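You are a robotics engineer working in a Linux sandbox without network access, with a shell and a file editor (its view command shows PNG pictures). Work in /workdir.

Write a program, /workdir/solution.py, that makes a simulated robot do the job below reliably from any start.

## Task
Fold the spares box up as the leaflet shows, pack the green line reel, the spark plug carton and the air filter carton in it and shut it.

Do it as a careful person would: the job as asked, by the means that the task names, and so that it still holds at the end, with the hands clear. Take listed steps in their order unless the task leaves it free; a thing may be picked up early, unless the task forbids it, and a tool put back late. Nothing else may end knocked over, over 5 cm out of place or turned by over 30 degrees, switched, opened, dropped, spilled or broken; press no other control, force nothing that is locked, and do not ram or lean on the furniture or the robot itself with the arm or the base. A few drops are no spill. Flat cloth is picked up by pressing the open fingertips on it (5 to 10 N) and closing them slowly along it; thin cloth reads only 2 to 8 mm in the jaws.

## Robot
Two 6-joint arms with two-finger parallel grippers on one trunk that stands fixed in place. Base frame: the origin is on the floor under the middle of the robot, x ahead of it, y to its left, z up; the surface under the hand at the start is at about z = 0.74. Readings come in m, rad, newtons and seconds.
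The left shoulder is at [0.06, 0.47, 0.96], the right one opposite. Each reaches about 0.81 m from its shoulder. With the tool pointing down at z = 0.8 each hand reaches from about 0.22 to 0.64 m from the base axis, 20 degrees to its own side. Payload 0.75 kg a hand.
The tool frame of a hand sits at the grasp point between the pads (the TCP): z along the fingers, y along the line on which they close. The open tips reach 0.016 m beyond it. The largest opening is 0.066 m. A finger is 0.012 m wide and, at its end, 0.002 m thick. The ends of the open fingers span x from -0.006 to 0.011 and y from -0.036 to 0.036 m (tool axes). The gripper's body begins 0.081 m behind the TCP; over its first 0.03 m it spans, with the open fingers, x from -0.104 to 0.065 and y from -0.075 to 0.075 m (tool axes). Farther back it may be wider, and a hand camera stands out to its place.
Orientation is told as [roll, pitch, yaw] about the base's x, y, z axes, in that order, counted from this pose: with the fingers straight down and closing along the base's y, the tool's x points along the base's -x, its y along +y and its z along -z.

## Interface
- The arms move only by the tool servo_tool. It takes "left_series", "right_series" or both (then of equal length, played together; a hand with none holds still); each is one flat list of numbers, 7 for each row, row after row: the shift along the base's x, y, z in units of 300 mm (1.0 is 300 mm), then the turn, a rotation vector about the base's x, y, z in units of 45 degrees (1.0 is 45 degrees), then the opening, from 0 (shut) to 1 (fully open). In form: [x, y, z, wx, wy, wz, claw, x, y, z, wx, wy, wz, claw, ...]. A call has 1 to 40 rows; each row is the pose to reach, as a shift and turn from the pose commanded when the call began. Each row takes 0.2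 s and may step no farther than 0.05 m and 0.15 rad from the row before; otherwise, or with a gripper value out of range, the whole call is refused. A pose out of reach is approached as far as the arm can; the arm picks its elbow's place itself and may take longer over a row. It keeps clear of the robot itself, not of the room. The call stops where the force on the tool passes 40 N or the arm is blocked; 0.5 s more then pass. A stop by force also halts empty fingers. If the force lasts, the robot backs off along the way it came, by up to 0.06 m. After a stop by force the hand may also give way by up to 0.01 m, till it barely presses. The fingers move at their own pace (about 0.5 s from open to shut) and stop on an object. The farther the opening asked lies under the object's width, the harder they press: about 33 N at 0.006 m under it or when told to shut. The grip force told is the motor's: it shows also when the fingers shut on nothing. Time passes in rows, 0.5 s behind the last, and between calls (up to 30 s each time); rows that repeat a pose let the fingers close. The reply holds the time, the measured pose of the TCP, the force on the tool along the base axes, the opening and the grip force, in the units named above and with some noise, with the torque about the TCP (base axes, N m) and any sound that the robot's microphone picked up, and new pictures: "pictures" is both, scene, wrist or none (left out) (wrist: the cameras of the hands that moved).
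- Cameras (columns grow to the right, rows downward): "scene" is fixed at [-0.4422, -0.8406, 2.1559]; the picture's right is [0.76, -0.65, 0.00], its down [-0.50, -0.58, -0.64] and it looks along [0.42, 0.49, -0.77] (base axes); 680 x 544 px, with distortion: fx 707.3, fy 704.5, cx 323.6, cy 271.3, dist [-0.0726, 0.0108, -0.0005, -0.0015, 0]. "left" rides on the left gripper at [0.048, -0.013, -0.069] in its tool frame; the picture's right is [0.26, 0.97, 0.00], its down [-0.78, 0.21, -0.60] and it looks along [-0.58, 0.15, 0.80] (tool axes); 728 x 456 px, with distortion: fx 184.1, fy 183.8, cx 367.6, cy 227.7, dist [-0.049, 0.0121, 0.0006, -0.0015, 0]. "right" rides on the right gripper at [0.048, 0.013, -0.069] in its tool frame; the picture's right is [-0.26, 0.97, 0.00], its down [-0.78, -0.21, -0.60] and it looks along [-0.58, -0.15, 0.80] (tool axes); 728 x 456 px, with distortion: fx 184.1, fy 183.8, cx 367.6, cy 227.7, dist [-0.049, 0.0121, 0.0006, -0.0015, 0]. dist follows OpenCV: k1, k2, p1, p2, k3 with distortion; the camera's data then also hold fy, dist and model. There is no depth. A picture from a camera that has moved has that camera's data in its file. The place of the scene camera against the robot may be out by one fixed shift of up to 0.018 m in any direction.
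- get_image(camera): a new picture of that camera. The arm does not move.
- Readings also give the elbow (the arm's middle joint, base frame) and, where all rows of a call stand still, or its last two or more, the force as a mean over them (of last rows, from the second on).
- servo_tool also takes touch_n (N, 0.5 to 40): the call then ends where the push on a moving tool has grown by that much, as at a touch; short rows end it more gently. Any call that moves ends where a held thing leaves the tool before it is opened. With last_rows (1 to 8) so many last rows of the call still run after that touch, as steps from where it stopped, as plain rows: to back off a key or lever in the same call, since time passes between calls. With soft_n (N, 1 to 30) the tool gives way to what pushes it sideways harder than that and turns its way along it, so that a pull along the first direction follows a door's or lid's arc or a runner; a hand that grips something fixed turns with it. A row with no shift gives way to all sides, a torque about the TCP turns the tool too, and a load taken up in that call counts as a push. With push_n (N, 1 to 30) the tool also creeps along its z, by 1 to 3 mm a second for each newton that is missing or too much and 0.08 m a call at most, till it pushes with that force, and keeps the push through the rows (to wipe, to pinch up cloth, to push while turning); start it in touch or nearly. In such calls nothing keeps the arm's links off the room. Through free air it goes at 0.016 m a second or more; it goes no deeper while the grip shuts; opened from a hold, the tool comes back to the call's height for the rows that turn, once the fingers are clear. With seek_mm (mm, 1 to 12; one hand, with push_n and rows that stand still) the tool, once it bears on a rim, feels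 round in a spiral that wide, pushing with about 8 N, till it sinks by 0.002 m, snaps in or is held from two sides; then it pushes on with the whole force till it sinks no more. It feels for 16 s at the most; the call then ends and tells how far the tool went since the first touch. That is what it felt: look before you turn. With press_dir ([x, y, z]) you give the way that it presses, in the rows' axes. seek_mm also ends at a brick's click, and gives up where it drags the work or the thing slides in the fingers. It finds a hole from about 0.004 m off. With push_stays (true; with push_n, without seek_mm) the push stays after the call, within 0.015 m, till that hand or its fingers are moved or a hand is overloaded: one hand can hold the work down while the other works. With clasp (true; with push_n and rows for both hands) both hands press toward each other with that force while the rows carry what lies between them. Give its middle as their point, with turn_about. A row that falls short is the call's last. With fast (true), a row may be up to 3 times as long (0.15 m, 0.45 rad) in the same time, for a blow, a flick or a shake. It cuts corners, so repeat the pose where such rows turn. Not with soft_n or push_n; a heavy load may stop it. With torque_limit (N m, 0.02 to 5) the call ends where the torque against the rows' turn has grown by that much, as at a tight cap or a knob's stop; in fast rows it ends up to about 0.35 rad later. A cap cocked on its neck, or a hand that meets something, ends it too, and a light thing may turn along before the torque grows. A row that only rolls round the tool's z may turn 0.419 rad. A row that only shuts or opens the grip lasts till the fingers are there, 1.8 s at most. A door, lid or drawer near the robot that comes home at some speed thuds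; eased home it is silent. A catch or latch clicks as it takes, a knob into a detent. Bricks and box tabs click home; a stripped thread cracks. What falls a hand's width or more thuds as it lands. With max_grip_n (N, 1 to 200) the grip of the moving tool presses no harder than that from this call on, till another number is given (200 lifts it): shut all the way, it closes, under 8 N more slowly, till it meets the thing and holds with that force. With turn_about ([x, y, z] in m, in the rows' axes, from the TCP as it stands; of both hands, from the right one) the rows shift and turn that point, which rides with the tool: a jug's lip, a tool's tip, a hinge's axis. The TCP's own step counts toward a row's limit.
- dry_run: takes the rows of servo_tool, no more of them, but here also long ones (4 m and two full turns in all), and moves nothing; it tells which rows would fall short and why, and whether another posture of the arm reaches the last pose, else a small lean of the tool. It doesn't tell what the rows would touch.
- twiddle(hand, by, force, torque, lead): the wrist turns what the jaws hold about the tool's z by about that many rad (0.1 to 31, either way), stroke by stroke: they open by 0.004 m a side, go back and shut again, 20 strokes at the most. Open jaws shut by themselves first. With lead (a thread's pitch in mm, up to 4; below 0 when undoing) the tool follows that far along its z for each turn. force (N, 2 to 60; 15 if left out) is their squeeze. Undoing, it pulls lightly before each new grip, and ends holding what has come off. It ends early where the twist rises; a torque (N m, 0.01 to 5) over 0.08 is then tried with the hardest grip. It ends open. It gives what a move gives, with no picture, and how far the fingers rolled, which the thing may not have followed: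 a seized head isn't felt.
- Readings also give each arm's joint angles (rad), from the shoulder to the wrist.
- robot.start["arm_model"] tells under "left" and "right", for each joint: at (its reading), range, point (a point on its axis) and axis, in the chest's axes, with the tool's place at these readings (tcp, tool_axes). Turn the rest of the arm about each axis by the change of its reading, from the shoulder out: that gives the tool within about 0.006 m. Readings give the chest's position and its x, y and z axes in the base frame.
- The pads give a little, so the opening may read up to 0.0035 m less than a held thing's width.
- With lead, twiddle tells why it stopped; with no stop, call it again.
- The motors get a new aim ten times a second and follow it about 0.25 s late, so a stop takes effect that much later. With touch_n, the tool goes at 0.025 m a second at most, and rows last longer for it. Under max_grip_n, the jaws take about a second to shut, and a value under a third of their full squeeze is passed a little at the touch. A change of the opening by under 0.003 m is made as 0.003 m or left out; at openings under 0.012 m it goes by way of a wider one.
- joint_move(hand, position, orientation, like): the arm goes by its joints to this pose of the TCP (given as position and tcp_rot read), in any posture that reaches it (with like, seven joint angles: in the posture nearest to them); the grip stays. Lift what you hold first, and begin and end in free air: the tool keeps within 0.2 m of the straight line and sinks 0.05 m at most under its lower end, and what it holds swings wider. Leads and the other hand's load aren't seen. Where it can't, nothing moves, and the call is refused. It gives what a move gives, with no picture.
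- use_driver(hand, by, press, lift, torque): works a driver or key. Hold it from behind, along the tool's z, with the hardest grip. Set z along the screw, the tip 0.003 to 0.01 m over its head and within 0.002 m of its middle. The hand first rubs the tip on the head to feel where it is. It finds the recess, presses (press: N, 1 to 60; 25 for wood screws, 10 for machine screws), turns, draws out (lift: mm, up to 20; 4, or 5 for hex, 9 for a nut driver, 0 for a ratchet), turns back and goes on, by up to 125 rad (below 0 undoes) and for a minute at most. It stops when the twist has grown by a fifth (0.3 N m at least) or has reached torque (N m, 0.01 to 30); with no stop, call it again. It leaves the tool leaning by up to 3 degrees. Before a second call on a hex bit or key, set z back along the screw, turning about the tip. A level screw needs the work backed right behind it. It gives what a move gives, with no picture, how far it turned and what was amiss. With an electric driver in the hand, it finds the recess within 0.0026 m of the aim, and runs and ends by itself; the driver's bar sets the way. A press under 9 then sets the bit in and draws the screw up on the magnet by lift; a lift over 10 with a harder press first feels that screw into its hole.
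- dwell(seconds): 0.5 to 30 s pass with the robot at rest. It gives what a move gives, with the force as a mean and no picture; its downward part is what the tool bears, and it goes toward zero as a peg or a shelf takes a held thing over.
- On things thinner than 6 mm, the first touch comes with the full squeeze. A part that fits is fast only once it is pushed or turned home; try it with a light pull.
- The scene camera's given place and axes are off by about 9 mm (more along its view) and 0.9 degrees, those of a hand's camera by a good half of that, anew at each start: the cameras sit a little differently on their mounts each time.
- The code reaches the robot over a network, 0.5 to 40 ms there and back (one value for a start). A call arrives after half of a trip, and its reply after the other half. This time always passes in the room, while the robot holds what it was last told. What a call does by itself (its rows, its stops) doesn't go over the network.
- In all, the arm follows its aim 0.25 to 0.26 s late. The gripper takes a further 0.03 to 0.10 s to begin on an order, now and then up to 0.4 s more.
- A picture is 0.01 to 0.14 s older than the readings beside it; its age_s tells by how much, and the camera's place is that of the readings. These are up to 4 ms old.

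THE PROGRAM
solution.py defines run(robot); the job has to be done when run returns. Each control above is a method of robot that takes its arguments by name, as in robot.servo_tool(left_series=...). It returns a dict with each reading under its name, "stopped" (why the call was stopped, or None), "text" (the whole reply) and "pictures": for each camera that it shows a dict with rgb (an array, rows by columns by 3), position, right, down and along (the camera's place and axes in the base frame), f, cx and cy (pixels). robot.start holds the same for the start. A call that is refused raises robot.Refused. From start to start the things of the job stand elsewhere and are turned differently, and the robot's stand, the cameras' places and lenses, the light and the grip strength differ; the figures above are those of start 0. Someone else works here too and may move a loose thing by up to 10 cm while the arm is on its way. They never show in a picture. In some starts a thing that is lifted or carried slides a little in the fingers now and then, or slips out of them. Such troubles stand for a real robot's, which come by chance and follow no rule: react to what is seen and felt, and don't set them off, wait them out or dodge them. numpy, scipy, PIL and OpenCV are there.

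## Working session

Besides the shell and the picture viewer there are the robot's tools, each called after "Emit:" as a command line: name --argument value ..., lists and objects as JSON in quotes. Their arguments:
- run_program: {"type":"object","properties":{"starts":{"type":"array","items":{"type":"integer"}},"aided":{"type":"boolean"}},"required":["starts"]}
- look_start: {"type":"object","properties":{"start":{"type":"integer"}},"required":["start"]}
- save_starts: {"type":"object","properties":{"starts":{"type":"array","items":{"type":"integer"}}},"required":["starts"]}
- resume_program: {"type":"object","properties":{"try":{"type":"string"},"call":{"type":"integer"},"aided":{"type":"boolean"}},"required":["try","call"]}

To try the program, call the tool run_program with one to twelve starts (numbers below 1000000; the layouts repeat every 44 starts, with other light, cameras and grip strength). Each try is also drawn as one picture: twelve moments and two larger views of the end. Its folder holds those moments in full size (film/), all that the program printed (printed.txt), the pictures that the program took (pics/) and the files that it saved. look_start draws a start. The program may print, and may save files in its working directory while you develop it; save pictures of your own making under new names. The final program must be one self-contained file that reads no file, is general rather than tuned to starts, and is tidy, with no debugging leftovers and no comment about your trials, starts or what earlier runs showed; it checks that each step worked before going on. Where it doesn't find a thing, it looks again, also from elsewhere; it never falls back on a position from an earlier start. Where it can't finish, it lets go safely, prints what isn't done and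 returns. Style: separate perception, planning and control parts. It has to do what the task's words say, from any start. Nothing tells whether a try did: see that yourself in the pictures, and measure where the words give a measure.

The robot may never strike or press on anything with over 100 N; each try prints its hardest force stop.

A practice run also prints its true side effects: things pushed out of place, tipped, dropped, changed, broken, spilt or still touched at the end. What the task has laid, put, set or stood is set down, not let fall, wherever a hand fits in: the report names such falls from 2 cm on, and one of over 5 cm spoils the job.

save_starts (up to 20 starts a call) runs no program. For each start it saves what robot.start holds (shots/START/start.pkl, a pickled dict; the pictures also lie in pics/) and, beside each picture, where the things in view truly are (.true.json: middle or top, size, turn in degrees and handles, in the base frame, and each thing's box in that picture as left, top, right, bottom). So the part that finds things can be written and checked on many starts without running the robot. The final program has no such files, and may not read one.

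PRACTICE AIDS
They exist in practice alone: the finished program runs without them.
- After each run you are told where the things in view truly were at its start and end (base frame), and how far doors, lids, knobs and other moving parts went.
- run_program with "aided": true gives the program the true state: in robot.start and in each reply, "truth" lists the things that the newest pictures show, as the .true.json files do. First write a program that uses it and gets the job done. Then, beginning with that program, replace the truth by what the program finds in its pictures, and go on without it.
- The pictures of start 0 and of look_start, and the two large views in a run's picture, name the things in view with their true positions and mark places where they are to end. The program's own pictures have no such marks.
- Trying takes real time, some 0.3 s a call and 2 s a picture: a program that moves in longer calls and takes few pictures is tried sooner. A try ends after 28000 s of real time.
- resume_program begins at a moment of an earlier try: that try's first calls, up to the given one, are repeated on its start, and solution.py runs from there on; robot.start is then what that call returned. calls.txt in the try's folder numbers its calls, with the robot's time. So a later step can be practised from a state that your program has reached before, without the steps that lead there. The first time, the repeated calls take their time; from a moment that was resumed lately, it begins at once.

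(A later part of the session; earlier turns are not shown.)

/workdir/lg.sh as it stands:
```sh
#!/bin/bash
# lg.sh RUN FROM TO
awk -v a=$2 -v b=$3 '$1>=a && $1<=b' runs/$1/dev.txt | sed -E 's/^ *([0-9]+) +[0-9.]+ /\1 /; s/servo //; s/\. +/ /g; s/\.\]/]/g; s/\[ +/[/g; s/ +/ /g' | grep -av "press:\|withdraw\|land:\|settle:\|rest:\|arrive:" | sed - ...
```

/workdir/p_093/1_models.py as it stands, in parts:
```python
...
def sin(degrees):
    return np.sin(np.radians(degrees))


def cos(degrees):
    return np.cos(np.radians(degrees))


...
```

Emit:
run_program --starts '[46,60,44,54,79,45,47,67]' --aided true

```text
start 46: the program ran to its end; ended at 987 s after 545 calls; force stops 0; side effects: none; picture: runs/094_start46/film.png
truly, at the start (base frame, m): spares box middle [0.462, -0.161, 0.741], turned -167.0 degrees; green line reel middle [0.348, 0.187, 0.749], turned -109.0 degrees; spares box inside top [0.462, -0.163, 0.743], turned -167.0 degrees; spark plug carton middle [0.457, 0.196, 0.749], turned -71.0 degrees; air filter carton middle [0.529, 0.2, 0.748], turned -83.0 degrees; spares box right side middle [0.36, -0.184, 0.741], turned to 0.0 degrees (shut 90.0, open 0.0); spares box right front ear middle [0.339, -0.09, 0.741], turned to -0.0 degrees (shut 90.0, open 0.0); spares box right back ear middle [0.381, -0.275, 0.741], turned to 0.0 degrees (shut 90.0, open 0.0); spares box front wall middle [0.441, -0.069, 0.741], turned to -0.0 degrees (shut 90.0, open 0.0); spares box inner wall middle [0.43, -0.019, 0.741], turned to 0.0 degrees (shut 90.0, open 0.0); spares box wall top middle [0.435, -0.044, 0.741], turned to -0.0 degrees (shut 90.0, open 0.0); spares box back wall middle [0.482, -0.253, 0.741], turned to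 -0.0 degrees (shut 90.0, open 0.0); spares box right lid wing middle [0.41, -0.364, 0.741], turned to 0.0 degrees (shut 90.0, open 0.0); spares box left front ear middle [0.542, -0.044, 0.741], turned to -0.0 degrees (shut 90.0, open 0.0); spares box left side middle [0.563, -0.139, 0.741], turned to 0.0 degrees (shut 90.0, open 0.0); spares box lid middle [0.502, -0.34, 0.741], turned to -0.0 degrees (shut 90.0, open 0.0)
truly, at the end (base frame, m): spares box inside top [0.35, 0.004, 0.743], turned -174.0 degrees; spares box wall top middle [0.343, 0.074, 0.787], turned to 83.0 degrees (shut 90.0, open 0.0); spares box front wall middle [0.343, 0.077, 0.764], turned to 89.4 degrees (shut 90.0, open 0.0); spares box inner wall middle [0.343, 0.07, 0.765], turned to 96.0 degrees (shut 90.0, open 0.0); spares box lid flap middle [0.344, 0.066, 0.762], turned to 84.2 degrees (shut 90.0, open 0.0); spares box back wall middle [0.356, -0.067, 0.764], turned to 87.4 degrees (shut 90.0, open 0.0); spares box lid middle [0.35, -0.001, 0.783], turned to 95.4 degrees (shut 90.0, open 0.0); spares box left side middle [0.43, 0.013, 0.764], turned to 91.6 degrees (shut 90.0, open 0.0); spares box right side middle [0.269, -0.002, 0.764], turned to 90.5 degrees (shut 90.0, open 0.0); spares box right lid wing middle [0.275, -0.007, 0.766], turned to 94.0 degrees (shut 90.0, open 0.0); spares box leaflet middle [0.728, -0.158, 0.873], turned -90.0 degrees; orange t-shirt middle [0.584, -0.572, 0.777], its own corners (two of the hem, then the upper outer ends) [[0.512, -0.571, 0.741], [0.583, -0.558, 0.742], [0.636, -0.661, 0.741], [0.535, -0.498, 0.742]], the middle of its top edge [0.673, -0.583, 0.745], 18% lying open
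truly, parts that move: spares box right side turns from 90 (shut) to 0 (open) degrees: 0 at the start, 0 to 144.1 on the way, 90.5 at the end; spares box right front ear turns from 90 (shut) to 0 (open) degrees: -0 at the start, -22.3 to 151.4 on the way, 89.6 at the end; spares box right back ear turns from 90 (shut) to 0 (open) degrees: 0 at the start, -22.3 to 161.5 on the way, 89.4 at the end; spares box front wall turns from 90 (shut) to 0 (open) degrees: -0 at the start, -0 to 90.7 on the way, 89.4 at the end; spares box inner wall turns from 90 (shut) to 0 (open) degrees: 0 at the start, 0 to 123.9 on the way, 96 at the end; spares box wall top turns from 90 (shut) to 0 (open) degrees: -0 at the start, -0.1 to 83.6 on the way, 83 at the end; spares box back wall turns from 90 (shut) to 0 (open) degrees: -0 at the start, -0.6 to 90.7 on the way, 87.4 at the end; spares box right lid wing turns from 90 (shut) to 0 (open) degrees: 0 at the start, 0 to 161.5 on the way, 94 at the end
10 finding the bo@0 7s 0.462 -0.161 13 
77 making room fo@10 102s 0.462 -0.161 13 
96 drag to 0.390 -0.060 0 err [ 10. -13.   3.]
128 far side@77 85s 0.396 -0.073 4 FS=81
160 near side@128 62s 0.395 -0.071 4 NS=83 NFE=-7 NBE=-7
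177 drag to 0.345 0.010 6 err [ 8. -7. -1.]
199 far front ear@160 67s 0.347 0.008 6 FFE=86
219 near front ear@199 46s 0.346 0.011 6 NFE=87
265 heard click, click
277 front@219 103s 0.346 0.014 6 inner=95 NS=89 top=84 front=89 FFE=90 FS=89
299 far back ear@277 47s 0.348 0.012 6 FS=92 FBE=92
321 near back ear@299 47s 0.349 0.009 7 NBE=94
351 far wing@321 61s 0.354 0.007 4 FW=96
382 near wing@351 64s 0.350 0.010 5 NW=94
412 flap@382 53s 0.350 0.008 5 flap=61
438 back@412 62s 0.350 0.005 6 back=46 lid=29
462 green line ree@438 33s 0.350 0.005 6 
488 spark plug car@462 35s 0.350 0.005 6 
515 air filter car@488 45s 0.350 0.005 6 
545 shutting the b@515 61s 0.350 0.006 6 NBE=89 back=87 lid=95 flap=84
545 END t=986 pics=105

start 60: the program ran to its end; ended at 1037 s after 591 calls; force stops 1, the hardest at 50 N; side effects: none; picture: runs/094_start60/film.png
truly, at the start (base frame, m): spares box middle [0.37, -0.251, 0.741], turned -166.0 degrees; green line reel middle [0.308, 0.042, 0.749], turned -87.0 degrees; spares box inside top [0.371, -0.252, 0.743], turned -166.0 degrees; spark plug carton middle [0.393, 0.03, 0.749], turned -75.0 degrees; air filter carton middle [0.46, 0.038, 0.748], turned -106.0 degrees; spares box back wall middle [0.393, -0.342, 0.741], turned to -0.0 degrees (shut 90.0, open 0.0); spares box left side middle [0.472, -0.226, 0.741], turned to 0.0 degrees (shut 90.0, open 0.0); spares box left back ear middle [0.494, -0.317, 0.741], turned to 0.0 degrees (shut 90.0, open 0.0); spares box front wall middle [0.348, -0.159, 0.741], turned to -0.0 degrees (shut 90.0, open 0.0); spares box right side middle [0.269, -0.276, 0.741], turned to 0.0 degrees (shut 90.0, open 0.0); spares box right back ear middle [0.292, -0.367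, 0.741], turned to 0.0 degrees (shut 90.0, open 0.0); spares box left front ear middle [0.448, -0.132, 0.741], turned to -0.0 degrees (shut 90.0, open 0.0); spares box lid middle [0.414, -0.429, 0.741], turned to -0.0 degrees (shut 90.0, open 0.0); spares box wall top middle [0.342, -0.134, 0.741], turned to -0.0 degrees (shut 90.0, open 0.0); spares box left lid wing middle [0.506, -0.409, 0.741], turned to 0.0 degrees (shut 90.0, open 0.0); spares box leaflet middle [0.664, -0.262, 0.873], turned -81.0 degrees
truly, at the end (base frame, m): spares box inside top [0.353, -0.005, 0.743], turned -172.0 degrees; spares box wall top middle [0.343, 0.065, 0.787], turned to 87.8 degrees (shut 90.0, open 0.0); spares box front wall middle [0.343, 0.068, 0.764], turned to 89.4 degrees (shut 90.0, open 0.0); spares box inner wall middle [0.344, 0.061, 0.765], turned to 91.9 degrees (shut 90.0, open 0.0); spares box lid flap middle [0.345, 0.057, 0.766], turned to 85.1 degrees (shut 90.0, open 0.0); spares box right front ear middle [0.291, 0.057, 0.763], turned to 89.6 degrees (shut 90.0, open 0.0); spares box back wall middle [0.363, -0.075, 0.764], turned to 87.3 degrees (shut 90.0, open 0.0); spares box lid middle [0.354, -0.01, 0.785], turned to 93.9 degrees (shut 90.0, open 0.0); spares box left side middle [0.433, 0.008, 0.764], turned to 91.2 degrees (shut 90.0, open 0.0); spares box right lid wing middle [0.278, -0.018, 0.768], turned to 92.3 degrees (shut 90.0, open 0.0); spares box right side middle [0.273, -0.015, 0.764], turned to 91.1 degrees (shut 90.0, open 0.0); spares box leaflet middle [0.664, -0.262, 0.873], turned -81.0 degrees
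truly, parts that move: spares box back wall turns from 90 (shut) to 0 (open) degrees: -0 at the start, -0.7 to 90.7 on the way, 87.3 at the end; spares box left side turns from 90 (shut) to 0 (open) degrees: 0 at the start, 0 to 141.7 on the way, 91.2 at the end; spares box left back ear turns from 90 (shut) to 0 (open) degrees: 0 at the start, -15.6 to 158.4 on the way, 89.4 at the end; spares box front wall turns from 90 (shut) to 0 (open) degrees: -0 at the start, -0 to 90.6 on the way, 89.4 at the end; spares box right side turns from 90 (shut) to 0 (open) degrees: 0 at the start, 0 to 146.5 on the way, 91.1 at the end; spares box right back ear turns from 90 (shut) to 0 (open) degrees: 0 at the start, -27.9 to 160.6 on the way, 89.8 at the end; spares box left front ear turns from 90 (shut) to 0 (open) degrees: -0 at the start, -15.6 to 148.2 on the way, 89.6 at the end; spares box lid turns from 90 (shut) to 0 (open) degrees: -0 at the start, -0.1 to 95.4 on the way, 93.9 at the end
14 finding the bo@0 18s 0.370 -0.251 14 
83 making room fo@14 94s 0.370 -0.251 14 
104 drag to 0.370 -0.090 12 err [  4. -16.   1.]
135 far side@83 85s 0.371 -0.104 13 FS=82
176 near side@135 75s 0.371 -0.105 14 NFE=-12 NS=85 NBE=-12
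194 drag to 0.345 0.010 6 err [ 3. -8.  1.]
215 far front ear@176 65s 0.348 0.007 7 FFE=86
234 near front ear@215 44s 0.348 0.012 7 NFE=87
282 heard click, click
294 front@234 103s 0.348 0.016 6 front=89 top=88 NFE=90 inner=91 NS=89 FFE=90 FS=89
317 far back ear@294 47s 0.349 0.013 6 FBE=92
339 near back ear@317 46s 0.348 0.010 7 NBE=94
370 far wing@339 61s 0.349 0.012 6 FW=97
401 near wing@370 63s 0.349 0.008 7 NW=93
432 flap@401 54s 0.348 0.006 8 flap=64
459 back@432 62s 0.348 0.004 8 back=47 lid=31
485 green line ree@459 34s 0.348 0.004 8 
509 spark plug car@485 35s 0.348 0.004 8 
534 air filter car@509 33s 0.349 0.004 8 
554 TROUBLE utting the box 0 the flap does not go in 
554 shutting the b@534 43s 0.350 0.010 8 back=91 lid=67 flap=101
555 STOP withdraw:1763>lift:1688 row 5 (right hand): the force on the tool passed its limit at 50 N (the re
591 shutting the b@562 56s 0.353 -0.003 8 lid=94 flap=85
591 END t=1036 pics=111

start 44: the program ran to its end; ended at 981 s after 551 calls; force stops 0; side effects: none; picture: runs/094_start44/film.png
truly, at the start (base frame, m): spares box middle [0.327, -0.165, 0.741], turned 180.0 degrees; green line reel middle [0.229, 0.165, 0.749], turned -97.0 degrees; spares box inside top [0.327, -0.166, 0.743], turned 180.0 degrees; spark plug carton middle [0.308, 0.191, 0.749], turned -53.0 degrees; air filter carton middle [0.416, 0.144, 0.748], turned -111.0 degrees; spares box front wall middle [0.327, -0.07, 0.741], turned to -0.0 degrees (shut 90.0, open 0.0); spares box wall top middle [0.327, -0.045, 0.741], turned to -0.0 degrees (shut 90.0, open 0.0); spares box left side middle [0.431, -0.165, 0.741], turned to 0.0 degrees (shut 90.0, open 0.0); spares box right side middle [0.223, -0.165, 0.741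], turned to 0.0 degrees (shut 90.0, open 0.0); spares box inner wall middle [0.327, -0.019, 0.741], turned to 0.0 degrees (shut 90.0, open 0.0); spares box left front ear middle [0.431, -0.068, 0.741], turned to -0.0 degrees (shut 90.0, open 0.0); spares box right front ear middle [0.223, -0.068, 0.741], turned to -0.0 degrees (shut 90.0, open 0.0); spares box back wall middle [0.327, -0.259, 0.741], turned to -0.0 degrees (shut 90.0, open 0.0); spares box left back ear middle [0.431, -0.259, 0.741], turned to 0.0 degrees (shut 90.0, open 0.0); spares box right back ear middle [0.223, -0.258, 0.741], turned to 0.0 degrees (shut 90.0, open 0.0); spares box leaflet middle [0.616, -0.183, 0.873], turned -103.0 degrees
truly, at the end (base frame, m): spares box middle [0.341, 0.009, 0.741], turned -170.0 degrees; spares box inside top [0.341, 0.007, 0.743], turned -170.0 degrees; spares box wall top middle [0.328, 0.076, 0.787], turned to 89.4 degrees (shut 90.0, open 0.0); spares box front wall middle [0.328, 0.079, 0.764], turned to 89.4 degrees (shut 90.0, open 0.0); spares box inner wall middle [0.329, 0.072, 0.764], turned to 89.7 degrees (shut 90.0, open 0.0); spares box lid flap middle [0.33, 0.068, 0.762], turned to 84.3 degrees (shut 90.0, open 0.0); spares box back wall middle [0.354, -0.063, 0.764], turned to 87.5 degrees (shut 90.0, open 0.0); spares box lid middle [0.342, 0.002, 0.783], turned to 95.3 degrees (shut 90.0, open 0.0); spares box left side middle [0.42, 0.023, 0.764], turned to 91.6 degrees (shut 90.0, open 0.0); spares box right lid wing middle [0.268, -0.01, 0.766], turned to 96.1 degrees (shut 90.0, open 0.0); spares box right side middle [0.261, -0.006, 0.764], turned to 91.6 degrees (shut 90.0, open 0.0); spares box leaflet middle [0.616, -0.183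, 0.873], turned -103.0 degrees; orange t-shirt middle [0.484, -0.572, 0.777], its own corners (two of the hem, then the upper outer ends) [[0.412, -0.571, 0.741], [0.483, -0.558, 0.742], [0.536, -0.661, 0.741], [0.435, -0.498, 0.742]], the middle of its top edge [0.573, -0.583, 0.745], 18% lying open
truly, parts that move: spares box front wall turns from 90 (shut) to 0 (open) degrees: -0 at the start, -0 to 90.7 on the way, 89.4 at the end; spares box wall top turns from 90 (shut) to 0 (open) degrees: -0 at the start, -0.1 to 90.8 on the way, 89.4 at the end; spares box left side turns from 90 (shut) to 0 (open) degrees: 0 at the start, 0 to 143.6 on the way, 91.6 at the end; spares box right side turns from 90 (shut) to 0 (open) degrees: 0 at the start, 0 to 146.3 on the way, 91.6 at the end; spares box inner wall turns from 90 (shut) to 0 (open) degrees: 0 at the start, 0 to 121.3 on the way, 89.7 at the end; spares box left front ear turns from 90 (shut) to 0 (open) degrees: -0 at the start, -20.7 to 148.8 on the way, 89.6 at the end; spares box right front ear turns from 90 (shut) to 0 (open) degrees: -0 at the start, -27.9 to 151.4 on the way, 89.6 at the end; spares box back wall turns from 90 (shut) to 0 (open) degrees: -0 at the start, -0.6 to 90.7 on the way, 87.5 at the end
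10 finding the bo@0 7s 0.327 -0.165 0 
77 making room fo@10 95s 0.327 -0.165 0 
98 drag to 0.380 -0.030 0 err [ -2. -15.  -0.]
130 far side@77 83s 0.376 -0.048 0 FS=83 FFE=-7 FBE=-7
162 near side@130 62s 0.376 -0.048 0 NFE=-12 NS=84 NBE=-12
179 drag to 0.345 0.010 6 err [ 6. -3. -0.]
201 far front ear@162 66s 0.348 0.006 6 FFE=86
223 near front ear@201 47s 0.347 0.011 6 NFE=87
272 heard click, click
284 front@223 105s 0.345 0.018 7 inner=89 top=90 front=89 FS=89 NS=89 FFE=90
305 far back ear@284 47s 0.344 0.018 7 FBE=93
327 near back ear@305 47s 0.344 0.013 8 NBE=94
358 far wing@327 62s 0.347 0.009 8 FW=94
386 near wing@358 60s 0.343 0.011 8 NW=96
417 flap@386 54s 0.342 0.008 10 flap=62
444 back@417 62s 0.343 0.006 11 back=46 lid=28
470 green line ree@444 34s 0.343 0.006 11 
496 spark plug car@470 38s 0.343 0.006 11 
522 air filter car@496 35s 0.343 0.007 11 
551 shutting the b@522 67s 0.341 0.009 10 back=88 NBE=92 lid=95 flap=84
551 END t=980 pics=106

start 54: the program ran to its end; ended at 1034 s after 584 calls; force stops 0; side effects: none; picture: runs/094_start54/film.png
truly, at the start (base frame, m): spares box middle [0.332, -0.231, 0.741], turned 172.0 degrees; green line reel middle [0.241, 0.124, 0.749], turned -81.0 degrees; spares box inside top [0.332, -0.232, 0.743], turned 172.0 degrees; spark plug carton middle [0.329, 0.108, 0.749], turned -98.0 degrees; air filter carton middle [0.401, 0.083, 0.748], turned -63.0 degrees; spares box left side middle [0.435, -0.246, 0.741], turned to 0.0 degrees (shut 90.0, open 0.0); spares box back wall middle [0.318, -0.324, 0.741], turned to -0.0 degrees (shut 90.0, open 0.0); spares box front wall middle [0.345, -0.137, 0.741], turned to -0.0 degrees (shut 90.0, open 0.0); spares box right side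 middle [0.229, -0.216, 0.741], turned to -0.0 degrees (shut 90.0, open 0.0); spares box wall top middle [0.349, -0.112, 0.741], turned to -0.0 degrees (shut 90.0, open 0.0); spares box left back ear middle [0.421, -0.338, 0.741], turned to 0.0 degrees (shut 90.0, open 0.0); spares box left front ear middle [0.449, -0.15, 0.741], turned to -0.0 degrees (shut 90.0, open 0.0); spares box right back ear middle [0.216, -0.308, 0.741], turned to 0.0 degrees (shut 90.0, open 0.0); spares box inner wall middle [0.353, -0.086, 0.741], turned to 0.0 degrees (shut 90.0, open 0.0); spares box right front ear middle [0.243, -0.12, 0.741], turned to -0.0 degrees (shut 90.0, open 0.0); spares box leaflet middle [0.598, -0.23, 0.873], turned -90.0 degrees
truly, at the end (base frame, m): spares box middle [0.342, 0.025, 0.741], turned -168.0 degrees; spares box inside top [0.342, 0.023, 0.743], turned -168.0 degrees; spares box wall top middle [0.328, 0.092, 0.787], turned to 89.8 degrees (shut 90.0, open 0.0); spares box front wall middle [0.328, 0.095, 0.764], turned to 89.4 degrees (shut 90.0, open 0.0); spares box inner wall middle [0.329, 0.088, 0.764], turned to 89.3 degrees (shut 90.0, open 0.0); spares box lid flap middle [0.33, 0.084, 0.763], turned to 84.7 degrees (shut 90.0, open 0.0); spares box right front ear middle [0.276, 0.081, 0.764], turned to 89.6 degrees (shut 90.0, open 0.0); spares box back wall middle [0.356, -0.047, 0.764], turned to 87.5 degrees (shut 90.0, open 0.0); spares box lid middle [0.343, 0.018, 0.784], turned to 94.9 degrees (shut 90.0, open 0.0); spares box left side middle [0.421, 0.041, 0.764], turned to 91.6 degrees (shut 90.0, open 0.0); spares box right lid wing middle [0.269, 0.005, 0.767], turned to 95.8 degrees (shut 90.0, open 0.0); spares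 box right side middle [0.262, 0.008, 0.764], turned to 89.7 degrees (shut 90.0, open 0.0); spares box leaflet middle [0.601, -0.23, 0.873], turned -90.0 degrees
truly, parts that move: spares box left side turns from 90 (shut) to 0 (open) degrees: 0 at the start, 0 to 144.9 on the way, 91.6 at the end; spares box back wall turns from 90 (shut) to 0 (open) degrees: -0 at the start, -0.6 to 90.7 on the way, 87.5 at the end; spares box front wall turns from 90 (shut) to 0 (open) degrees: -0 at the start, -0 to 90.6 on the way, 89.4 at the end; spares box right side turns from 90 (shut) to 0 (open) degrees: -0 at the start, -0 to 143.7 on the way, 89.7 at the end; spares box wall top turns from 90 (shut) to 0 (open) degrees: -0 at the start, -0.1 to 92.6 on the way, 89.8 at the end; spares box left back ear turns from 90 (shut) to 0 (open) degrees: 0 at the start, -24.3 to 158.6 on the way, 90.4 at the end; spares box left front ear turns from 90 (shut) to 0 (open) degrees: -0 at the start, -24.3 to 148.4 on the way, 89.6 at the end; spares box right back ear turns from 90 (shut) to 0 (open) degrees: 0 at the start, -21.3 to 161 on the way, 90.5 at the end
10 finding the bo@0 7s 0.332 -0.231 -8 
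80 making room fo@10 108s 0.332 -0.231 -8 
99 drag to 0.330 -0.100 -6 err [ 5. -9. -1.]
129 far side@80 82s 0.340 -0.108 -6 FS=84 FFE=-8 FBE=-8
147 drag to 0.385 0.030 -4 err [ -2. -11.  -0.]
179 near side@129 83s 0.385 0.018 -3 NS=83 NFE=-8 NBE=-8
199 far front ear@179 45s 0.387 0.022 -3 FFE=86
221 near front ear@199 46s 0.388 0.027 -3 NFE=87
268 heard click, click
280 front@221 105s 0.389 0.029 -3 front=89 NS=90 top=92 NFE=90 inner=87 FS=90 FFE=90
297 drag to 0.355 0.020 2 err [ 5. -2. -4.]
318 far back ear@280 66s 0.365 0.018 -1 FBE=92
340 near back ear@318 47s 0.365 0.013 1 NBE=94
370 far wing@340 60s 0.369 0.012 -2 FW=97
388 drag to 0.335 0.030 14 err [ 3. -5. -5.]
419 near wing@370 83s 0.341 0.026 10 NW=96
450 flap@419 55s 0.341 0.023 10 flap=69
477 back@450 62s 0.343 0.022 11 back=47 lid=27
502 green line ree@477 33s 0.343 0.022 11 
528 spark plug car@502 35s 0.343 0.022 11 
555 air filter car@528 44s 0.344 0.022 11 
584 shutting the b@555 66s 0.342 0.025 12 back=88 NBE=90 lid=95 flap=85
584 END t=1034 pics=111

start 79: the program ran to its end; ended at 1075 s after 625 calls; force stops 0; side effects: none; picture: runs/094_start79/film.png
truly, at the start (base frame, m): spares box middle [0.501, -0.166, 0.741], turned -173.0 degrees; green line reel middle [0.364, 0.16, 0.749], turned -104.0 degrees; spares box inside top [0.501, -0.167, 0.743], turned -173.0 degrees; spark plug carton middle [0.506, 0.171, 0.749], turned -103.0 degrees; air filter carton middle [0.566, 0.136, 0.748], turned -88.0 degrees; spares box right front ear middle [0.386, -0.082, 0.741], turned to -0.0 degrees (shut 90.0, open 0.0); spares box right side middle [0.397, -0.178, 0.741], turned to 0.0 degrees (shut 90.0, open 0.0); spares box front wall middle [0.489, -0.072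, 0.741], turned to -0.0 degrees (shut 90.0, open 0.0); spares box wall top middle [0.486, -0.046, 0.741], turned to -0.0 degrees (shut 90.0, open 0.0); spares box inner wall middle [0.483, -0.021, 0.741], turned to 0.0 degrees (shut 90.0, open 0.0); spares box right back ear middle [0.409, -0.271, 0.741], turned to 0.0 degrees (shut 90.0, open 0.0); spares box back wall middle [0.512, -0.259, 0.741], turned to -0.0 degrees (shut 90.0, open 0.0); spares box left front ear middle [0.592, -0.057, 0.741], turned to -0.0 degrees (shut 90.0, open 0.0); spares box left side middle [0.604, -0.153, 0.741], turned to 0.0 degrees (shut 90.0, open 0.0); spares box right lid wing middle [0.43, -0.362, 0.741], turned to 0.0 degrees (shut 90.0, open 0.0); spares box lid middle [0.523, -0.347, 0.741], turned to -0.0 degrees (shut 90.0, open 0.0)
truly, at the end (base frame, m): spares box inside top [0.397, 0.013, 0.743], turned -177.0 degrees; spares box wall top middle [0.393, 0.083, 0.787], turned to 87.0 degrees (shut 90.0, open 0.0); spares box front wall middle [0.393, 0.086, 0.764], turned to 89.4 degrees (shut 90.0, open 0.0); spares box inner wall middle [0.393, 0.079, 0.765], turned to 92.1 degrees (shut 90.0, open 0.0); spares box lid flap middle [0.393, 0.075, 0.762], turned to 84.2 degrees (shut 90.0, open 0.0); spares box back wall middle [0.4, -0.058, 0.764], turned to 87.4 degrees (shut 90.0, open 0.0); spares box lid middle [0.397, 0.008, 0.783], turned to 95.4 degrees (shut 90.0, open 0.0); spares box left side middle [0.477, 0.019, 0.764], turned to 91.6 degrees (shut 90.0, open 0.0); spares box right side middle [0.316, 0.01, 0.764], turned to 91.3 degrees (shut 90.0, open 0.0); spares box right lid wing middle [0.321, 0.006, 0.766], turned to 94.5 degrees (shut 90.0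, open 0.0); spares box leaflet middle [0.756, -0.182, 0.873], turned -84.0 degrees
truly, parts that move: spares box right front ear turns from 90 (shut) to 0 (open) degrees: -0 at the start, -14.5 to 150.3 on the way, 89.6 at the end; spares box right side turns from 90 (shut) to 0 (open) degrees: 0 at the start, 0 to 141.3 on the way, 91.3 at the end; spares box front wall turns from 90 (shut) to 0 (open) degrees: -0 at the start, -0 to 90.7 on the way, 89.4 at the end; spares box wall top turns from 90 (shut) to 0 (open) degrees: -0 at the start, -0.1 to 87.7 on the way, 87 at the end; spares box inner wall turns from 90 (shut) to 0 (open) degrees: 0 at the start, 0 to 122.4 on the way, 92.1 at the end; spares box right back ear turns from 90 (shut) to 0 (open) degrees: 0 at the start, -14.4 to 161 on the way, 89.9 at the end; spares box back wall turns from 90 (shut) to 0 (open) degrees: -0 at the start, -0.1 to 90.7 on the way, 87.4 at the end; spares box left front ear turns from 90 (shut) to 0 (open) degrees: -0 at the start, -12.2 to 149.3 on the way, 89.6 at the end
10 finding the bo@0 7s 0.501 -0.166 7 
78 making room fo@10 108s 0.501 -0.166 7 
96 drag to 0.420 -0.080 -2 err [ 12. -11.   2.]
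110 drag to 0.420 -0.080 -2 err [ 3. -2.  1.]
142 far side@78 97s 0.419 -0.075 -1 FS=82
161 drag to 0.435 0.080 4 err [  5. -12.  -1.]
193 near side@142 86s 0.434 0.073 4 NS=82
215 far front ear@193 45s 0.435 0.077 4 FFE=86
237 near front ear@215 46s 0.437 0.081 4 NFE=87
253 drag to 0.400 0.030 6 err [ 4.  4. -0.]
296 heard click, click
308 front@237 118s 0.398 0.043 6 NS=89 front=89 top=87 inner=92 FFE=90 FS=89
325 drag to 0.400 -0.080 8 err [ 5.  8. -1.]
345 far back ear@308 68s 0.405 -0.070 8 FBE=92
366 near back ear@345 47s 0.404 -0.073 10 NBE=94
384 drag to 0.410 0.060 2 err [  3. -13.   1.]
412 far wing@366 83s 0.413 0.055 1 FW=95
442 near wing@412 63s 0.407 0.057 2 NW=95
473 flap@442 53s 0.404 0.059 3 flap=60
491 drag to 0.395 -0.000 2 err [ 5.  7. -0.]
518 back@473 81s 0.397 0.012 3 back=47 lid=28
544 green line ree@518 38s 0.397 0.012 3 
572 spark plug car@544 36s 0.397 0.012 3 
596 air filter car@572 32s 0.397 0.012 3 
625 shutting the b@596 58s 0.396 0.015 3 NBE=90 back=87 lid=95 flap=84
625 END t=1075 pics=125

start 45: the program ran to its end; ended at 1046 s after 612 calls; force stops 0; side effects: none; picture: runs/094_start45/film.png
truly, at the start (base frame, m): spares box middle [0.386, -0.22, 0.741], turned 162.0 degrees; green line reel middle [0.293, 0.06, 0.749], turned -72.0 degrees; spares box inside top [0.386, -0.222, 0.743], turned 162.0 degrees; spark plug carton middle [0.407, 0.098, 0.749], turned -75.0 degrees; air filter carton middle [0.497, 0.068, 0.748], turned -104.0 degrees; spares box right side middle [0.287, -0.189, 0.741], turned to 0.0 degrees (shut 90.0, open 0.0); spares box right front ear middle [0.316, -0.097, 0.741], turned to -0.0 degrees (shut 90.0, open 0.0); spares box front wall middle [0.415, -0.131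, 0.741], turned to -0.0 degrees (shut 90.0, open 0.0); spares box wall top middle [0.423, -0.106, 0.741], turned to -0.0 degrees (shut 90.0, open 0.0); spares box right back ear middle [0.259, -0.278, 0.741], turned to 0.0 degrees (shut 90.0, open 0.0); spares box inner wall middle [0.43, -0.082, 0.741], turned to 0.0 degrees (shut 90.0, open 0.0); spares box back wall middle [0.358, -0.31, 0.741], turned to -0.0 degrees (shut 90.0, open 0.0); spares box left side middle [0.485, -0.252, 0.741], turned to 0.0 degrees (shut 90.0, open 0.0); spares box left front ear middle [0.515, -0.16, 0.741], turned to -0.0 degrees (shut 90.0, open 0.0); spares box right lid wing middle [0.24, -0.369, 0.741], turned to 0.0 degrees (shut 90.0, open 0.0); spares box left back ear middle [0.457, -0.341, 0.741], turned to 0.0 degrees (shut 90.0, open 0.0)
truly, at the end (base frame, m): spares box inside top [0.354, 0.012, 0.743], turned -175.0 degrees; spares box wall top middle [0.347, 0.082, 0.786], turned to 91.2 degrees (shut 90.0, open 0.0); spares box front wall middle [0.347, 0.086, 0.764], turned to 89.4 degrees (shut 90.0, open 0.0); spares box inner wall middle [0.348, 0.078, 0.764], turned to 87.9 degrees (shut 90.0, open 0.0); spares box lid flap middle [0.348, 0.074, 0.762], turned to 84.2 degrees (shut 90.0, open 0.0); spares box back wall middle [0.36, -0.058, 0.764], turned to 87.5 degrees (shut 90.0, open 0.0); spares box lid middle [0.354, 0.007, 0.783], turned to 95.4 degrees (shut 90.0, open 0.0); spares box left side middle [0.434, 0.021, 0.764], turned to 91.6 degrees (shut 90.0, open 0.0); spares box right side middle [0.272, 0.007, 0.764], turned to 90.7 degrees (shut 90.0, open 0.0); spares box right lid wing middle [0.279, 0.002, 0.766], turned to 94.8 degrees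 (shut 90.0, open 0.0); spares box leaflet middle [0.636, -0.227, 0.873], turned -95.0 degrees
truly, parts that move: spares box right side turns from 90 (shut) to 0 (open) degrees: 0 at the start, 0 to 146.1 on the way, 90.7 at the end; spares box right front ear turns from 90 (shut) to 0 (open) degrees: -0 at the start, -27.9 to 150.3 on the way, 89.6 at the end; spares box front wall turns from 90 (shut) to 0 (open) degrees: -0 at the start, -0 to 90.6 on the way, 89.4 at the end; spares box wall top turns from 90 (shut) to 0 (open) degrees: -0 at the start, -0.1 to 93 on the way, 91.2 at the end; spares box right back ear turns from 90 (shut) to 0 (open) degrees: 0 at the start, -27.8 to 161.7 on the way, 90.1 at the end; spares box inner wall turns from 90 (shut) to 0 (open) degrees: 0 at the start, 0 to 121.1 on the way, 87.9 at the end; spares box back wall turns from 90 (shut) to 0 (open) degrees: -0 at the start, -0.5 to 90.7 on the way, 87.5 at the end; spares box left side turns from 90 (shut) to 0 (open) degrees: 0 at the start, 0 to 143 on the way, 91.6 at the end
10 finding the bo@0 7s 0.386 -0.220 -18 
136 making room fo@10 172s 0.386 -0.220 -18 
155 drag to 0.390 -0.060 0 err [-8. -8.  1.]
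187 far side@136 83s 0.388 -0.072 -1 FS=83 FFE=-5 FBE=-5
219 near side@187 61s 0.386 -0.069 -1 NS=84 NFE=-12 NBE=-12
235 drag to 0.345 0.010 6 err [ 8. -6. -2.]
256 far front ear@219 65s 0.358 0.005 4 FFE=87
278 near front ear@256 47s 0.360 0.009 3 NFE=87
330 heard click, click
340 front@278 106s 0.360 0.014 3 NS=90 NFE=90 front=89 top=92 inner=87 FS=90 FFE=90
361 far back ear@340 46s 0.361 0.012 3 FBE=93
383 near back ear@361 46s 0.362 0.007 4 NBE=94
413 far wing@383 60s 0.363 0.008 3 FW=96
443 near wing@413 63s 0.357 0.011 4 NW=95
474 flap@443 53s 0.355 0.011 5 flap=67
501 back@474 62s 0.355 0.012 6 back=46 lid=28
530 green line ree@501 34s 0.355 0.012 6 
557 spark plug car@530 38s 0.355 0.012 5 
585 air filter car@557 39s 0.355 0.012 5 
612 shutting the b@585 58s 0.353 0.014 5 NBE=90 back=88 lid=95 FBE=90 flap=84
612 END t=1046 pics=118

start 47: the program ran to its end; ended at 993 s after 556 calls; force stops 0; side effects: none; picture: runs/094_start47/film.png
truly, at the start (base frame, m): spares box middle [0.386, -0.117, 0.741], turned 166.0 degrees; green line reel middle [0.264, 0.182, 0.749], turned -70.0 degrees; spares box inside top [0.385, -0.118, 0.743], turned 166.0 degrees; spark plug carton middle [0.363, 0.142, 0.749], turned -76.0 degrees; air filter carton middle [0.452, 0.205, 0.748], turned -116.0 degrees; spares box right side middle [0.285, -0.092, 0.741], turned to 0.0 degrees (shut 90.0, open 0.0); spares box front wall middle [0.408, -0.025, 0.741], turned to -0.0 degrees (shut 90.0, open 0.0); spares box right front ear middle [0.308, 0.002, 0.741], turned to -0.0 degrees (shut 90.0, open 0.0); spares box right back ear middle [0.263, -0.183, 0.741], turned to 0.0 degrees (shut 90.0, open 0.0); spares box wall top middle [0.415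, 0.0, 0.741], turned to -0.0 degrees (shut 90.0, open 0.0); spares box back wall middle [0.363, -0.208, 0.741], turned to -0.0 degrees (shut 90.0, open 0.0); spares box inner wall middle [0.421, 0.025, 0.741], turned to 0.0 degrees (shut 90.0, open 0.0); spares box left side middle [0.487, -0.141, 0.741], turned to 0.0 degrees (shut 90.0, open 0.0); spares box left front ear middle [0.51, -0.047, 0.741], turned to -0.0 degrees (shut 90.0, open 0.0); spares box left back ear middle [0.464, -0.232, 0.741], turned to 0.0 degrees (shut 90.0, open 0.0); spares box lid middle [0.342, -0.295, 0.741], turned to -0.0 degrees (shut 90.0, open 0.0)
truly, at the end (base frame, m): spares box middle [0.349, 0.019, 0.741], turned -167.0 degrees; spares box inside top [0.349, 0.018, 0.743], turned -167.0 degrees; spares box wall top middle [0.334, 0.086, 0.787], turned to 89.9 degrees (shut 90.0, open 0.0); spares box front wall middle [0.333, 0.089, 0.764], turned to 89.4 degrees (shut 90.0, open 0.0); spares box inner wall middle [0.335, 0.082, 0.764], turned to 89.2 degrees (shut 90.0, open 0.0); spares box lid flap middle [0.336, 0.078, 0.763], turned to 84.6 degrees (shut 90.0, open 0.0); spares box right front ear middle [0.282, 0.075, 0.764], turned to 89.6 degrees (shut 90.0, open 0.0); spares box back wall middle [0.364, -0.052, 0.764], turned to 87.4 degrees (shut 90.0, open 0.0); spares box lid middle [0.35, 0.012, 0.784], turned to 95.0 degrees (shut 90.0, open 0.0); spares box left side middle [0.428, 0.037, 0.764], turned to 91.6 degrees (shut 90.0, open 0.0); spares box right lid wing middle [0.276, -0.002, 0.767], turned to 95.2 degrees (shut 90.0, open 0.0); spares box right side middle [0.269, 0.002, 0.764], turned to 89.9 degrees (shut 90.0, open 0.0); spares box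 leaflet middle [0.685, -0.18, 0.873], turned -81.0 degrees; orange t-shirt middle [0.534, -0.572, 0.777], its own corners (two of the hem, then the upper outer ends) [[0.463, -0.571, 0.741], [0.533, -0.558, 0.742], [0.586, -0.661, 0.741], [0.485, -0.497, 0.742]], the middle of its top edge [0.623, -0.583, 0.745], 18% lying open
truly, parts that move: spares box right side turns from 90 (shut) to 0 (open) degrees: 0 at the start, 0 to 147.5 on the way, 89.9 at the end; spares box front wall turns from 90 (shut) to 0 (open) degrees: -0 at the start, -0 to 90.6 on the way, 89.4 at the end; spares box right front ear turns from 90 (shut) to 0 (open) degrees: -0 at the start, -31.3 to 150.7 on the way, 89.6 at the end; spares box right back ear turns from 90 (shut) to 0 (open) degrees: 0 at the start, -31.2 to 160.8 on the way, 89.8 at the end; spares box wall top turns from 90 (shut) to 0 (open) degrees: -0 at the start, -0.1 to 91.4 on the way, 89.9 at the end; spares box back wall turns from 90 (shut) to 0 (open) degrees: -0 at the start, -0.9 to 90.7 on the way, 87.4 at the end; spares box inner wall turns from 90 (shut) to 0 (open) degrees: 0 at the start, 0 to 126.4 on the way, 89.2 at the end; spares box left side turns from 90 (shut) to 0 (open) degrees: 0 at the start, 0 to 143.4 on the way, 91.6 at the end
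10 finding the bo@0 7s 0.386 -0.117 -14 
78 making room fo@10 99s 0.386 -0.117 -14 
94 drag to 0.390 -0.060 0 err [ 5. -2. -2.]
126 far side@78 78s 0.397 -0.067 -3 FS=83 FFE=-6 FBE=-6
158 near side@126 63s 0.394 -0.065 -3 NFE=-14 NS=85 NBE=-14
174 drag to 0.345 0.010 6 err [12. -7. -2.]
196 far front ear@158 65s 0.359 0.001 3 FFE=86
218 near front ear@196 45s 0.361 0.004 3 NFE=87
265 heard click, click
277 front@218 103s 0.360 0.005 2 inner=89 top=90 NS=89 front=89 FS=89 FFE=90
298 far back ear@277 47s 0.362 0.001 2 FBE=92
319 near back ear@298 46s 0.364 -0.004 3 NBE=94
347 far wing@319 60s 0.365 -0.008 3 FW=96
362 drag to 0.340 0.030 14 err [ 8. -3. -3.]
392 near wing@347 79s 0.348 0.023 11 NW=95
423 flap@392 55s 0.346 0.023 12 flap=66
450 back@423 63s 0.346 0.021 13 back=46 lid=30
476 green line ree@450 38s 0.346 0.021 13 
502 spark plug car@476 35s 0.346 0.021 13 
527 air filter car@502 33s 0.350 0.019 12 
556 shutting the b@527 68s 0.349 0.019 13 NBE=90 back=87 lid=95 flap=85
556 END t=992 pics=108

start 67: the program ran to its end; ended at 1054 s after 633 calls; force stops 0; side effects: none; picture: runs/094_start67/film.png
truly, at the start (base frame, m): spares box middle [0.499, -0.157, 0.741], turned 167.0 degrees; green line reel middle [0.394, 0.127, 0.749], turned -100.0 degrees; spares box inside top [0.499, -0.159, 0.743], turned 167.0 degrees; spark plug carton middle [0.466, 0.149, 0.749], turned -97.0 degrees; air filter carton middle [0.578, 0.12, 0.748], turned -102.0 degrees; spares box right back ear middle [0.377, -0.226, 0.741], turned to 0.0 degrees (shut 90.0, open 0.0); spares box right side middle [0.397, -0.134, 0.741], turned to 0.0 degrees (shut 90.0, open 0.0); spares box right front ear middle [0.419, -0.04, 0.741], turned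 to -0.0 degrees (shut 90.0, open 0.0); spares box back wall middle [0.478, -0.249, 0.741], turned to -0.0 degrees (shut 90.0, open 0.0); spares box right lid wing middle [0.366, -0.318, 0.741], turned to 0.0 degrees (shut 90.0, open 0.0); spares box lid middle [0.459, -0.336, 0.741], turned to -0.0 degrees (shut 90.0, open 0.0); spares box inner wall middle [0.531, -0.015, 0.741], turned to 0.0 degrees (shut 90.0, open 0.0); spares box wall top middle [0.525, -0.04, 0.741], turned to -0.0 degrees (shut 90.0, open 0.0); spares box front wall middle [0.52, -0.065, 0.741], turned to -0.0 degrees (shut 90.0, open 0.0); spares box left back ear middle [0.58, -0.271, 0.741], turned to 0.0 degrees (shut 90.0, open 0.0); spares box left side middle [0.601, -0.18, 0.741], turned to 0.0 degrees (shut 90.0, open 0.0)
truly, at the end (base frame, m): spares box inside top [0.389, 0.008, 0.743], turned -179.0 degrees; spares box wall top middle [0.388, 0.078, 0.787], turned to 81.7 degrees (shut 90.0, open 0.0); spares box front wall middle [0.388, 0.081, 0.764], turned to 89.4 degrees (shut 90.0, open 0.0); spares box inner wall middle [0.388, 0.074, 0.765], turned to 97.3 degrees (shut 90.0, open 0.0); spares box lid flap middle [0.388, 0.07, 0.762], turned to 84.3 degrees (shut 90.0, open 0.0); spares box back wall middle [0.39, -0.063, 0.764], turned to 87.4 degrees (shut 90.0, open 0.0); spares box lid middle [0.389, 0.002, 0.783], turned to 95.3 degrees (shut 90.0, open 0.0); spares box left side middle [0.47, 0.011, 0.764], turned to 91.6 degrees (shut 90.0, open 0.0); spares box right side middle [0.308, 0.008, 0.764], turned to 90.7 degrees (shut 90.0, open 0.0); spares box right lid wing middle [0.314, 0.003, 0.766], turned to 96.2 degrees (shut 90.0, open 0.0); spares box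 leaflet middle [0.768, -0.206, 0.873], turned -77.0 degrees
truly, parts that move: spares box right back ear turns from 90 (shut) to 0 (open) degrees: 0 at the start, -26.6 to 160.7 on the way, 89.6 at the end; spares box right side turns from 90 (shut) to 0 (open) degrees: 0 at the start, 0 to 145.7 on the way, 90.7 at the end; spares box right front ear turns from 90 (shut) to 0 (open) degrees: -0 at the start, -26.6 to 151 on the way, 89.6 at the end; spares box back wall turns from 90 (shut) to 0 (open) degrees: -0 at the start, -0.1 to 90.7 on the way, 87.4 at the end; spares box right lid wing turns from 90 (shut) to 0 (open) degrees: 0 at the start, 0 to 165.1 on the way, 96.2 at the end; spares box lid turns from 90 (shut) to 0 (open) degrees: -0 at the start, -0.1 to 95.3 on the way, 95.3 at the end; spares box inner wall turns from 90 (shut) to 0 (open) degrees: 0 at the start, 0 to 121.7 on the way, 97.3 at the end; spares box wall top turns from 90 (shut) to 0 (open) degrees: -0 at the start, -0.1 to 82 on the way, 81.7 at the end
10 finding the bo@0 7s 0.499 -0.157 -13 
75 making room fo@10 100s 0.499 -0.157 -13 
95 drag to 0.420 -0.080 -2 err [ 9. -7. -1.]
109 drag to 0.420 -0.080 -2 err [ 1. -1. -1.]
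141 far side@75 97s 0.417 -0.081 -3 FBE=-4 FS=83 FFE=-4
158 drag to 0.425 0.040 8 err [  4. -11.  -2.]
189 near side@141 81s 0.426 0.026 6 NBE=-9 NS=84 NFE=-9
204 drag to 0.420 0.030 14 err [ 5.  2. -1.]
226 far front ear@189 61s 0.424 0.033 12 FFE=86
248 near front ear@226 46s 0.422 0.036 12 NFE=87
295 heard click, click
307 front@248 100s 0.420 0.034 12 NS=89 front=89 top=82 inner=97 FS=89 FFE=90
325 drag to 0.400 -0.080 8 err [4. 9. 2.]
347 far back ear@307 69s 0.402 -0.074 9 FBE=93 FS=92
368 near back ear@347 46s 0.400 -0.077 11 NBE=94
387 drag to 0.425 0.070 -2 err [ -5. -16.   4.]
418 far wing@368 84s 0.419 0.054 1 FW=96
448 near wing@418 62s 0.417 0.054 1 NW=96
479 flap@448 53s 0.415 0.055 2 flap=63
496 drag to 0.390 0.010 0 err [-1. -0.  1.]
523 back@479 80s 0.389 0.007 1 back=47 lid=31
549 green line ree@523 33s 0.389 0.007 1 
576 spark plug car@549 35s 0.389 0.007 1 
604 air filter car@576 35s 0.389 0.007 1 
633 shutting the b@604 57s 0.389 0.009 1 NBE=90 back=87 lid=95 flap=84 FBE=90
633 END t=1053 pics=126
```

```bash
cd /workdir && cat > inbox.py <<'E'
import sys,glob,pickle,numpy as np
for f in sorted(glob.glob('runs/%s_start*/looks.pkl'%sys.argv[1])):
    L=[r for k,r in pickle.load(open(f,'rb')) if k=='pic']; r=[x for x in L if 'shut' in x['task']][1]; b=r['box']; c,s=np.cos(np.radians(b[2])),np.sin(np.radians(b[2]))
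    out=[]
    for n,x in r['things'].items():
        d=(np.array(x['centre'][:2])-b[:2])*1000; out.append('%s (%.0f,%.0f,%.0f) t%s'%(n.split()[1],c*d[0]+s*d[1],-s*d[0]+c*d[1],x['centre'][2]*1000-740,x.get('tilt')))
    print(f.split('/')[1],*out)
E
python3 inbox.py 094; ./lg.sh 094_start60 534 592 | cut -c1-165
```

```text
094_start44 line (-29,-28,12) t0 plug (37,-6,12) t0 filter (-29,24,11) t0
094_start45 line (-26,-26,12) t0 plug (35,-1,12) t0 filter (-32,23,11) t0
094_start46 line (-32,-25,12) t0 plug (33,-8,12) t0 filter (-25,24,11) t0
094_start47 line (-29,-25,12) t0 plug (37,-5,12) t0 filter (-32,27,11) t0
094_start54 line (-34,-27,12) t0 plug (33,-5,12) t0 filter (-33,22,11) t0
094_start60 line (-30,-24,12) t0 plug (35,-3,12) t0 filter (-30,26,11) t0
094_start67 line (-30,-26,12) t0 plug (35,-7,12) t0 filter (-30,25,11) t0
094_start79 line (-28,-25,12) t0 plug (37,-6,12) t0 filter (-28,21,11) t0
534 look lr (0.349, 0.004, 8.0, 0) err [1.5 -0.5 0.4] top 93/87 flap 61/64 NFE 85/90 NBE 97/94
534 air filter car@509 33s 0.349 0.004 8 
534 == shutting the box 0
536 look lr (0.349, 0.004, 8.0, 0) err [1.6 0.7 0.2] top 93/87 back 45/47 lid 33/31 flap 61/64 NFE 85/90 NBE 97/94
538 look l (0.349, 0.004, 8.0, 0) err [1.9 -1.6 0.2] top 93/87 flap 61/64 NFE 85/90
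542 shut:2124 l n3 w15.6 F[-3 3 2] tip[-0 68 46] 
543 shut:2125 r n20 w0.0 F[-0 1 1] tip[-0 -182 56] 
547 shut:2127 r n24 w0.0 F[-3 -6 5] tip[-1 -35 64] back=91 lid=63
548 shut:2128 l n32 w17.4 F[4 -1 -4] tip[3 70 38] lid=60 flap=93
549 shut:2130 l n11 w17.6 F[-2 6 -1] tip[3 71 38] r n11 w0.0 F[-1 -5 5] tip[1 -31 66] lid=60 flap=107
550 shut:2130 l n5 w16.9 F[-2 7 0] tip[2 71 38] r n5 w0.0 F[-3 -8 10] tip[1 -30 65] lid=63 flap=109
551 shut:2130 l n6 w17.6 F[4 -4 -7] tip[1 73 34] r n6 w0.0 F[-1 -5 16] tip[2 -29 62] lid=67 flap=105
552 shut:2130 l n6 w17.6 F[6 -5 -10] tip[0 73 33] r n6 w0.0 F[-2 -6 24] tip[2 -28 63] flap=102
553 shut:2130 l n5 w17.6 F[5 -4 -10] tip[-0 73 33] r n5 w0.0 F[1 -4 26] tip[1 -27 62] flap=101
554 shut:2130 l n5 w17.6 F[5 -5 -10] tip[0 73 33] r n5 w0.0 F[-0 -4 32] tip[2 -27 62] 
554 TROUBLE utting the box 0 the flap does not go in 
554 shutting the b@534 43s 0.350 0.010 8 back=91 lid=67 flap=101
555 stopped in row 5 (right hand): the force on the tool passed its limit at 50 N (the readings are from after the stop); the commanded pose is now the measured one
562 == shutting the box 1
564 look lr (0.351, 0.0, 8.0, 0) err [1.1 2 0.3] top 93/87 back 87/86 lid 80/81 flap 61/91 FBE 94/89 NFE 85/90 NBE 98/90
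566 look l (0.351, 0.0, 8.0, 0) err [0.8 0.3 0.3] top 93/87 flap 61/91 NFE 85/90
570 shut:2124 l n3 w16.3 F[-2 3 3] tip[-0 67 47] 
571 shut:2125 r n7 w0.0 F[-4 -2 1] tip[-3 -47 125] 
575 shut:2127 r n4 w0.0 F[-4 -5 4] tip[-1 -29 56] back=89 flap=94
576 shut:2128 l n32 w16.1 F[3 -3 -2] tip[-2 66 42] back=86 lid=85 flap=91
577 shut:2130 l n11 w16.3 F[-2 4 1] tip[-2 67 41] r n11 w0.0 F[0 0 -4] tip[-3 -32 62] 
578 shut:2130 l n5 w16.1 F[-2 4 2] tip[-2 67 41] r n5 w0.0 F[-1 -1 2] tip[-2 -30 58] 
579 shut:2130 l n6 w16.3 F[3 -5 -3] tip[-3 66 41] r n6 w0.0 F[-1 -1 4] tip[-5 -30 52] lid=88 flap=90
580 shut:2130 l n6 w16.3 F[3 -5 -3] tip[-4 66 41] r n6 w0.0 F[2 1 8] tip[-6 -31 46] back=87 lid=95 flap=84
581 shut:2136 l n19 w16.3 F[3 -3 -3] tip[-2 87 66] 
582 shut:2137 r n3 w0.0 F[-5 -7 16] tip[-6 -29 45] back=91 lid=92 flap=88
583 shut:2140 l n8 w0.0 F[-2 4 2] tip[-3 54 68] 
584 shut:2141 l n10 w0.0 F[-3 4 16] tip[-7 56 45] 
585 shut:2142 r n6 w0.0 F[0 0 -3] tip[1 -33 104] back=87 lid=94 flap=85
586 shut:2143 l n8 w0.0 F[-1 1 -3] tip[-6 53 96] front=89
589 dwell shut:2145>dwell:1570 
591 look lr (0.353, -0.003, 8.0, 0) err [1.4 -0.8 0.1] top 94/88 back 87/87 lid 92/94 flap 60/85 FBE 94/89 NFE 85/90 NBE 98/90
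591 shutting the b@562 56s 0.353 -0.003 8 lid=94 flap=85
591 END t=1036 pics=111
```

```bash
cd /workdir && ./lg.sh 094_start46 262 272 | cut -c1-140;  ./lg.sh 094_start67 292 302 | cut -c1-140; ./lg.sh 094_start45 10 136 | grep -a "set_fingers\|TROUBLE\|seek" | cut -c1-140
```

```text
264 roll_front:2060>latch_front:2074 r n6 w0.0 F[-3 -3 15] tip[-56 64 48] inner=116 top=64
265 roll_front:2060>latch_front:2074 r n3 w0.0 F[-2 -2 16] tip[-56 63 45] click, click inner=100 NS=89 top=80 FS=89
265 heard click, click
266 latch_front:2075>set_fingers:1643 l n3 w23.9 F[1 -0 2] tip[38 70 10] inner=98
267 roll_front:2060>latch_front:2078 r n3 w0.0 F[-2 -2 19] tip[-56 63 45] NFE=90 front=91 FFE=90
268 roll_front:2060>latch_front:2078 r n3 w0.0 F[-2 1 23] tip[-56 63 45] 
269 roll_front:2060>latch_front:2078 r n3 w0.0 F[-2 2 24] tip[-55 62 45] inner=96 top=84
270 roll_front:2060>latch_front:2079 r n7 w0.0 F[0 -0 -2] tip[-55 65 85] NFE=90 front=89 FFE=90
272 latch_front:2081>lift:1688 l n5 w23.9 F[0 0 -3] tip[33 74 68] 
294 roll_front:2060>latch_front:2074 r n6 w0.0 F[-3 -1 14] tip[-55 65 51] top=66 inner=114
295 roll_front:2060>latch_front:2074 r n3 w0.0 F[0 0 15] tip[-55 64 50] click, click NS=89 top=80 inner=101 FS=89
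295 heard click, click
296 latch_front:2075>set_fingers:1643 l n3 w23.9 F[1 -0 1] tip[41 68 7] inner=99
297 roll_front:2060>latch_front:2078 r n3 w0.0 F[3 7 19] tip[-55 63 50] 
298 roll_front:2060>latch_front:2078 r n3 w0.0 F[-1 1 20] tip[-55 63 50] 
299 roll_front:2060>latch_front:2078 r n3 w0.0 F[-0 3 23] tip[-55 63 50] top=82 inner=98
300 roll_front:2060>latch_front:2079 r n7 w0.0 F[1 -1 -2] tip[-58 64 85] front=89
302 latch_front:2081>lift:1688 l n5 w23.9 F[0 -0 -2] tip[37 73 63] 
28 pick_up:1873>set_fingers:1643 l n6 w47.0 F[0 -1 5] tip[-199 237 4] 
35 put_down:1889>set_fingers:1643 l n3 w58.0 F[0 -0 2] tip[-168 461 3] 
48 pick_up:1873>set_fingers:1643 l n6 w18.5 F[-2 2 2] tip[-97 310 3] 
54 put_down:1889>set_fingers:1643 l n3 w29.4 F[1 0 2] tip[-262 430 3] 
73 pick_up:1873>set_fingers:1643 l n6 w18.5 F[-0 -1 4] tip[-263 430 4] 
79 put_down:1889>set_fingers:1643 l n3 w28.6 F[2 -1 1] tip[-259 432 3] 
98 pick_up:1873>set_fingers:1643 l n6 w18.5 F[0 -0 2] tip[-259 431 5] 
105 put_down:1889>set_fingers:1643 l n3 w28.6 F[1 -1 0] tip[-259 434 2] 
124 pick_up:1873>set_fingers:1643 l n6 w37.2 F[-4 3 1] tip[-3 304 4] 
131 put_down:1889>set_fingers:1643 l n3 w47.9 F[-0 1 14] tip[-113 478 11] 
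```

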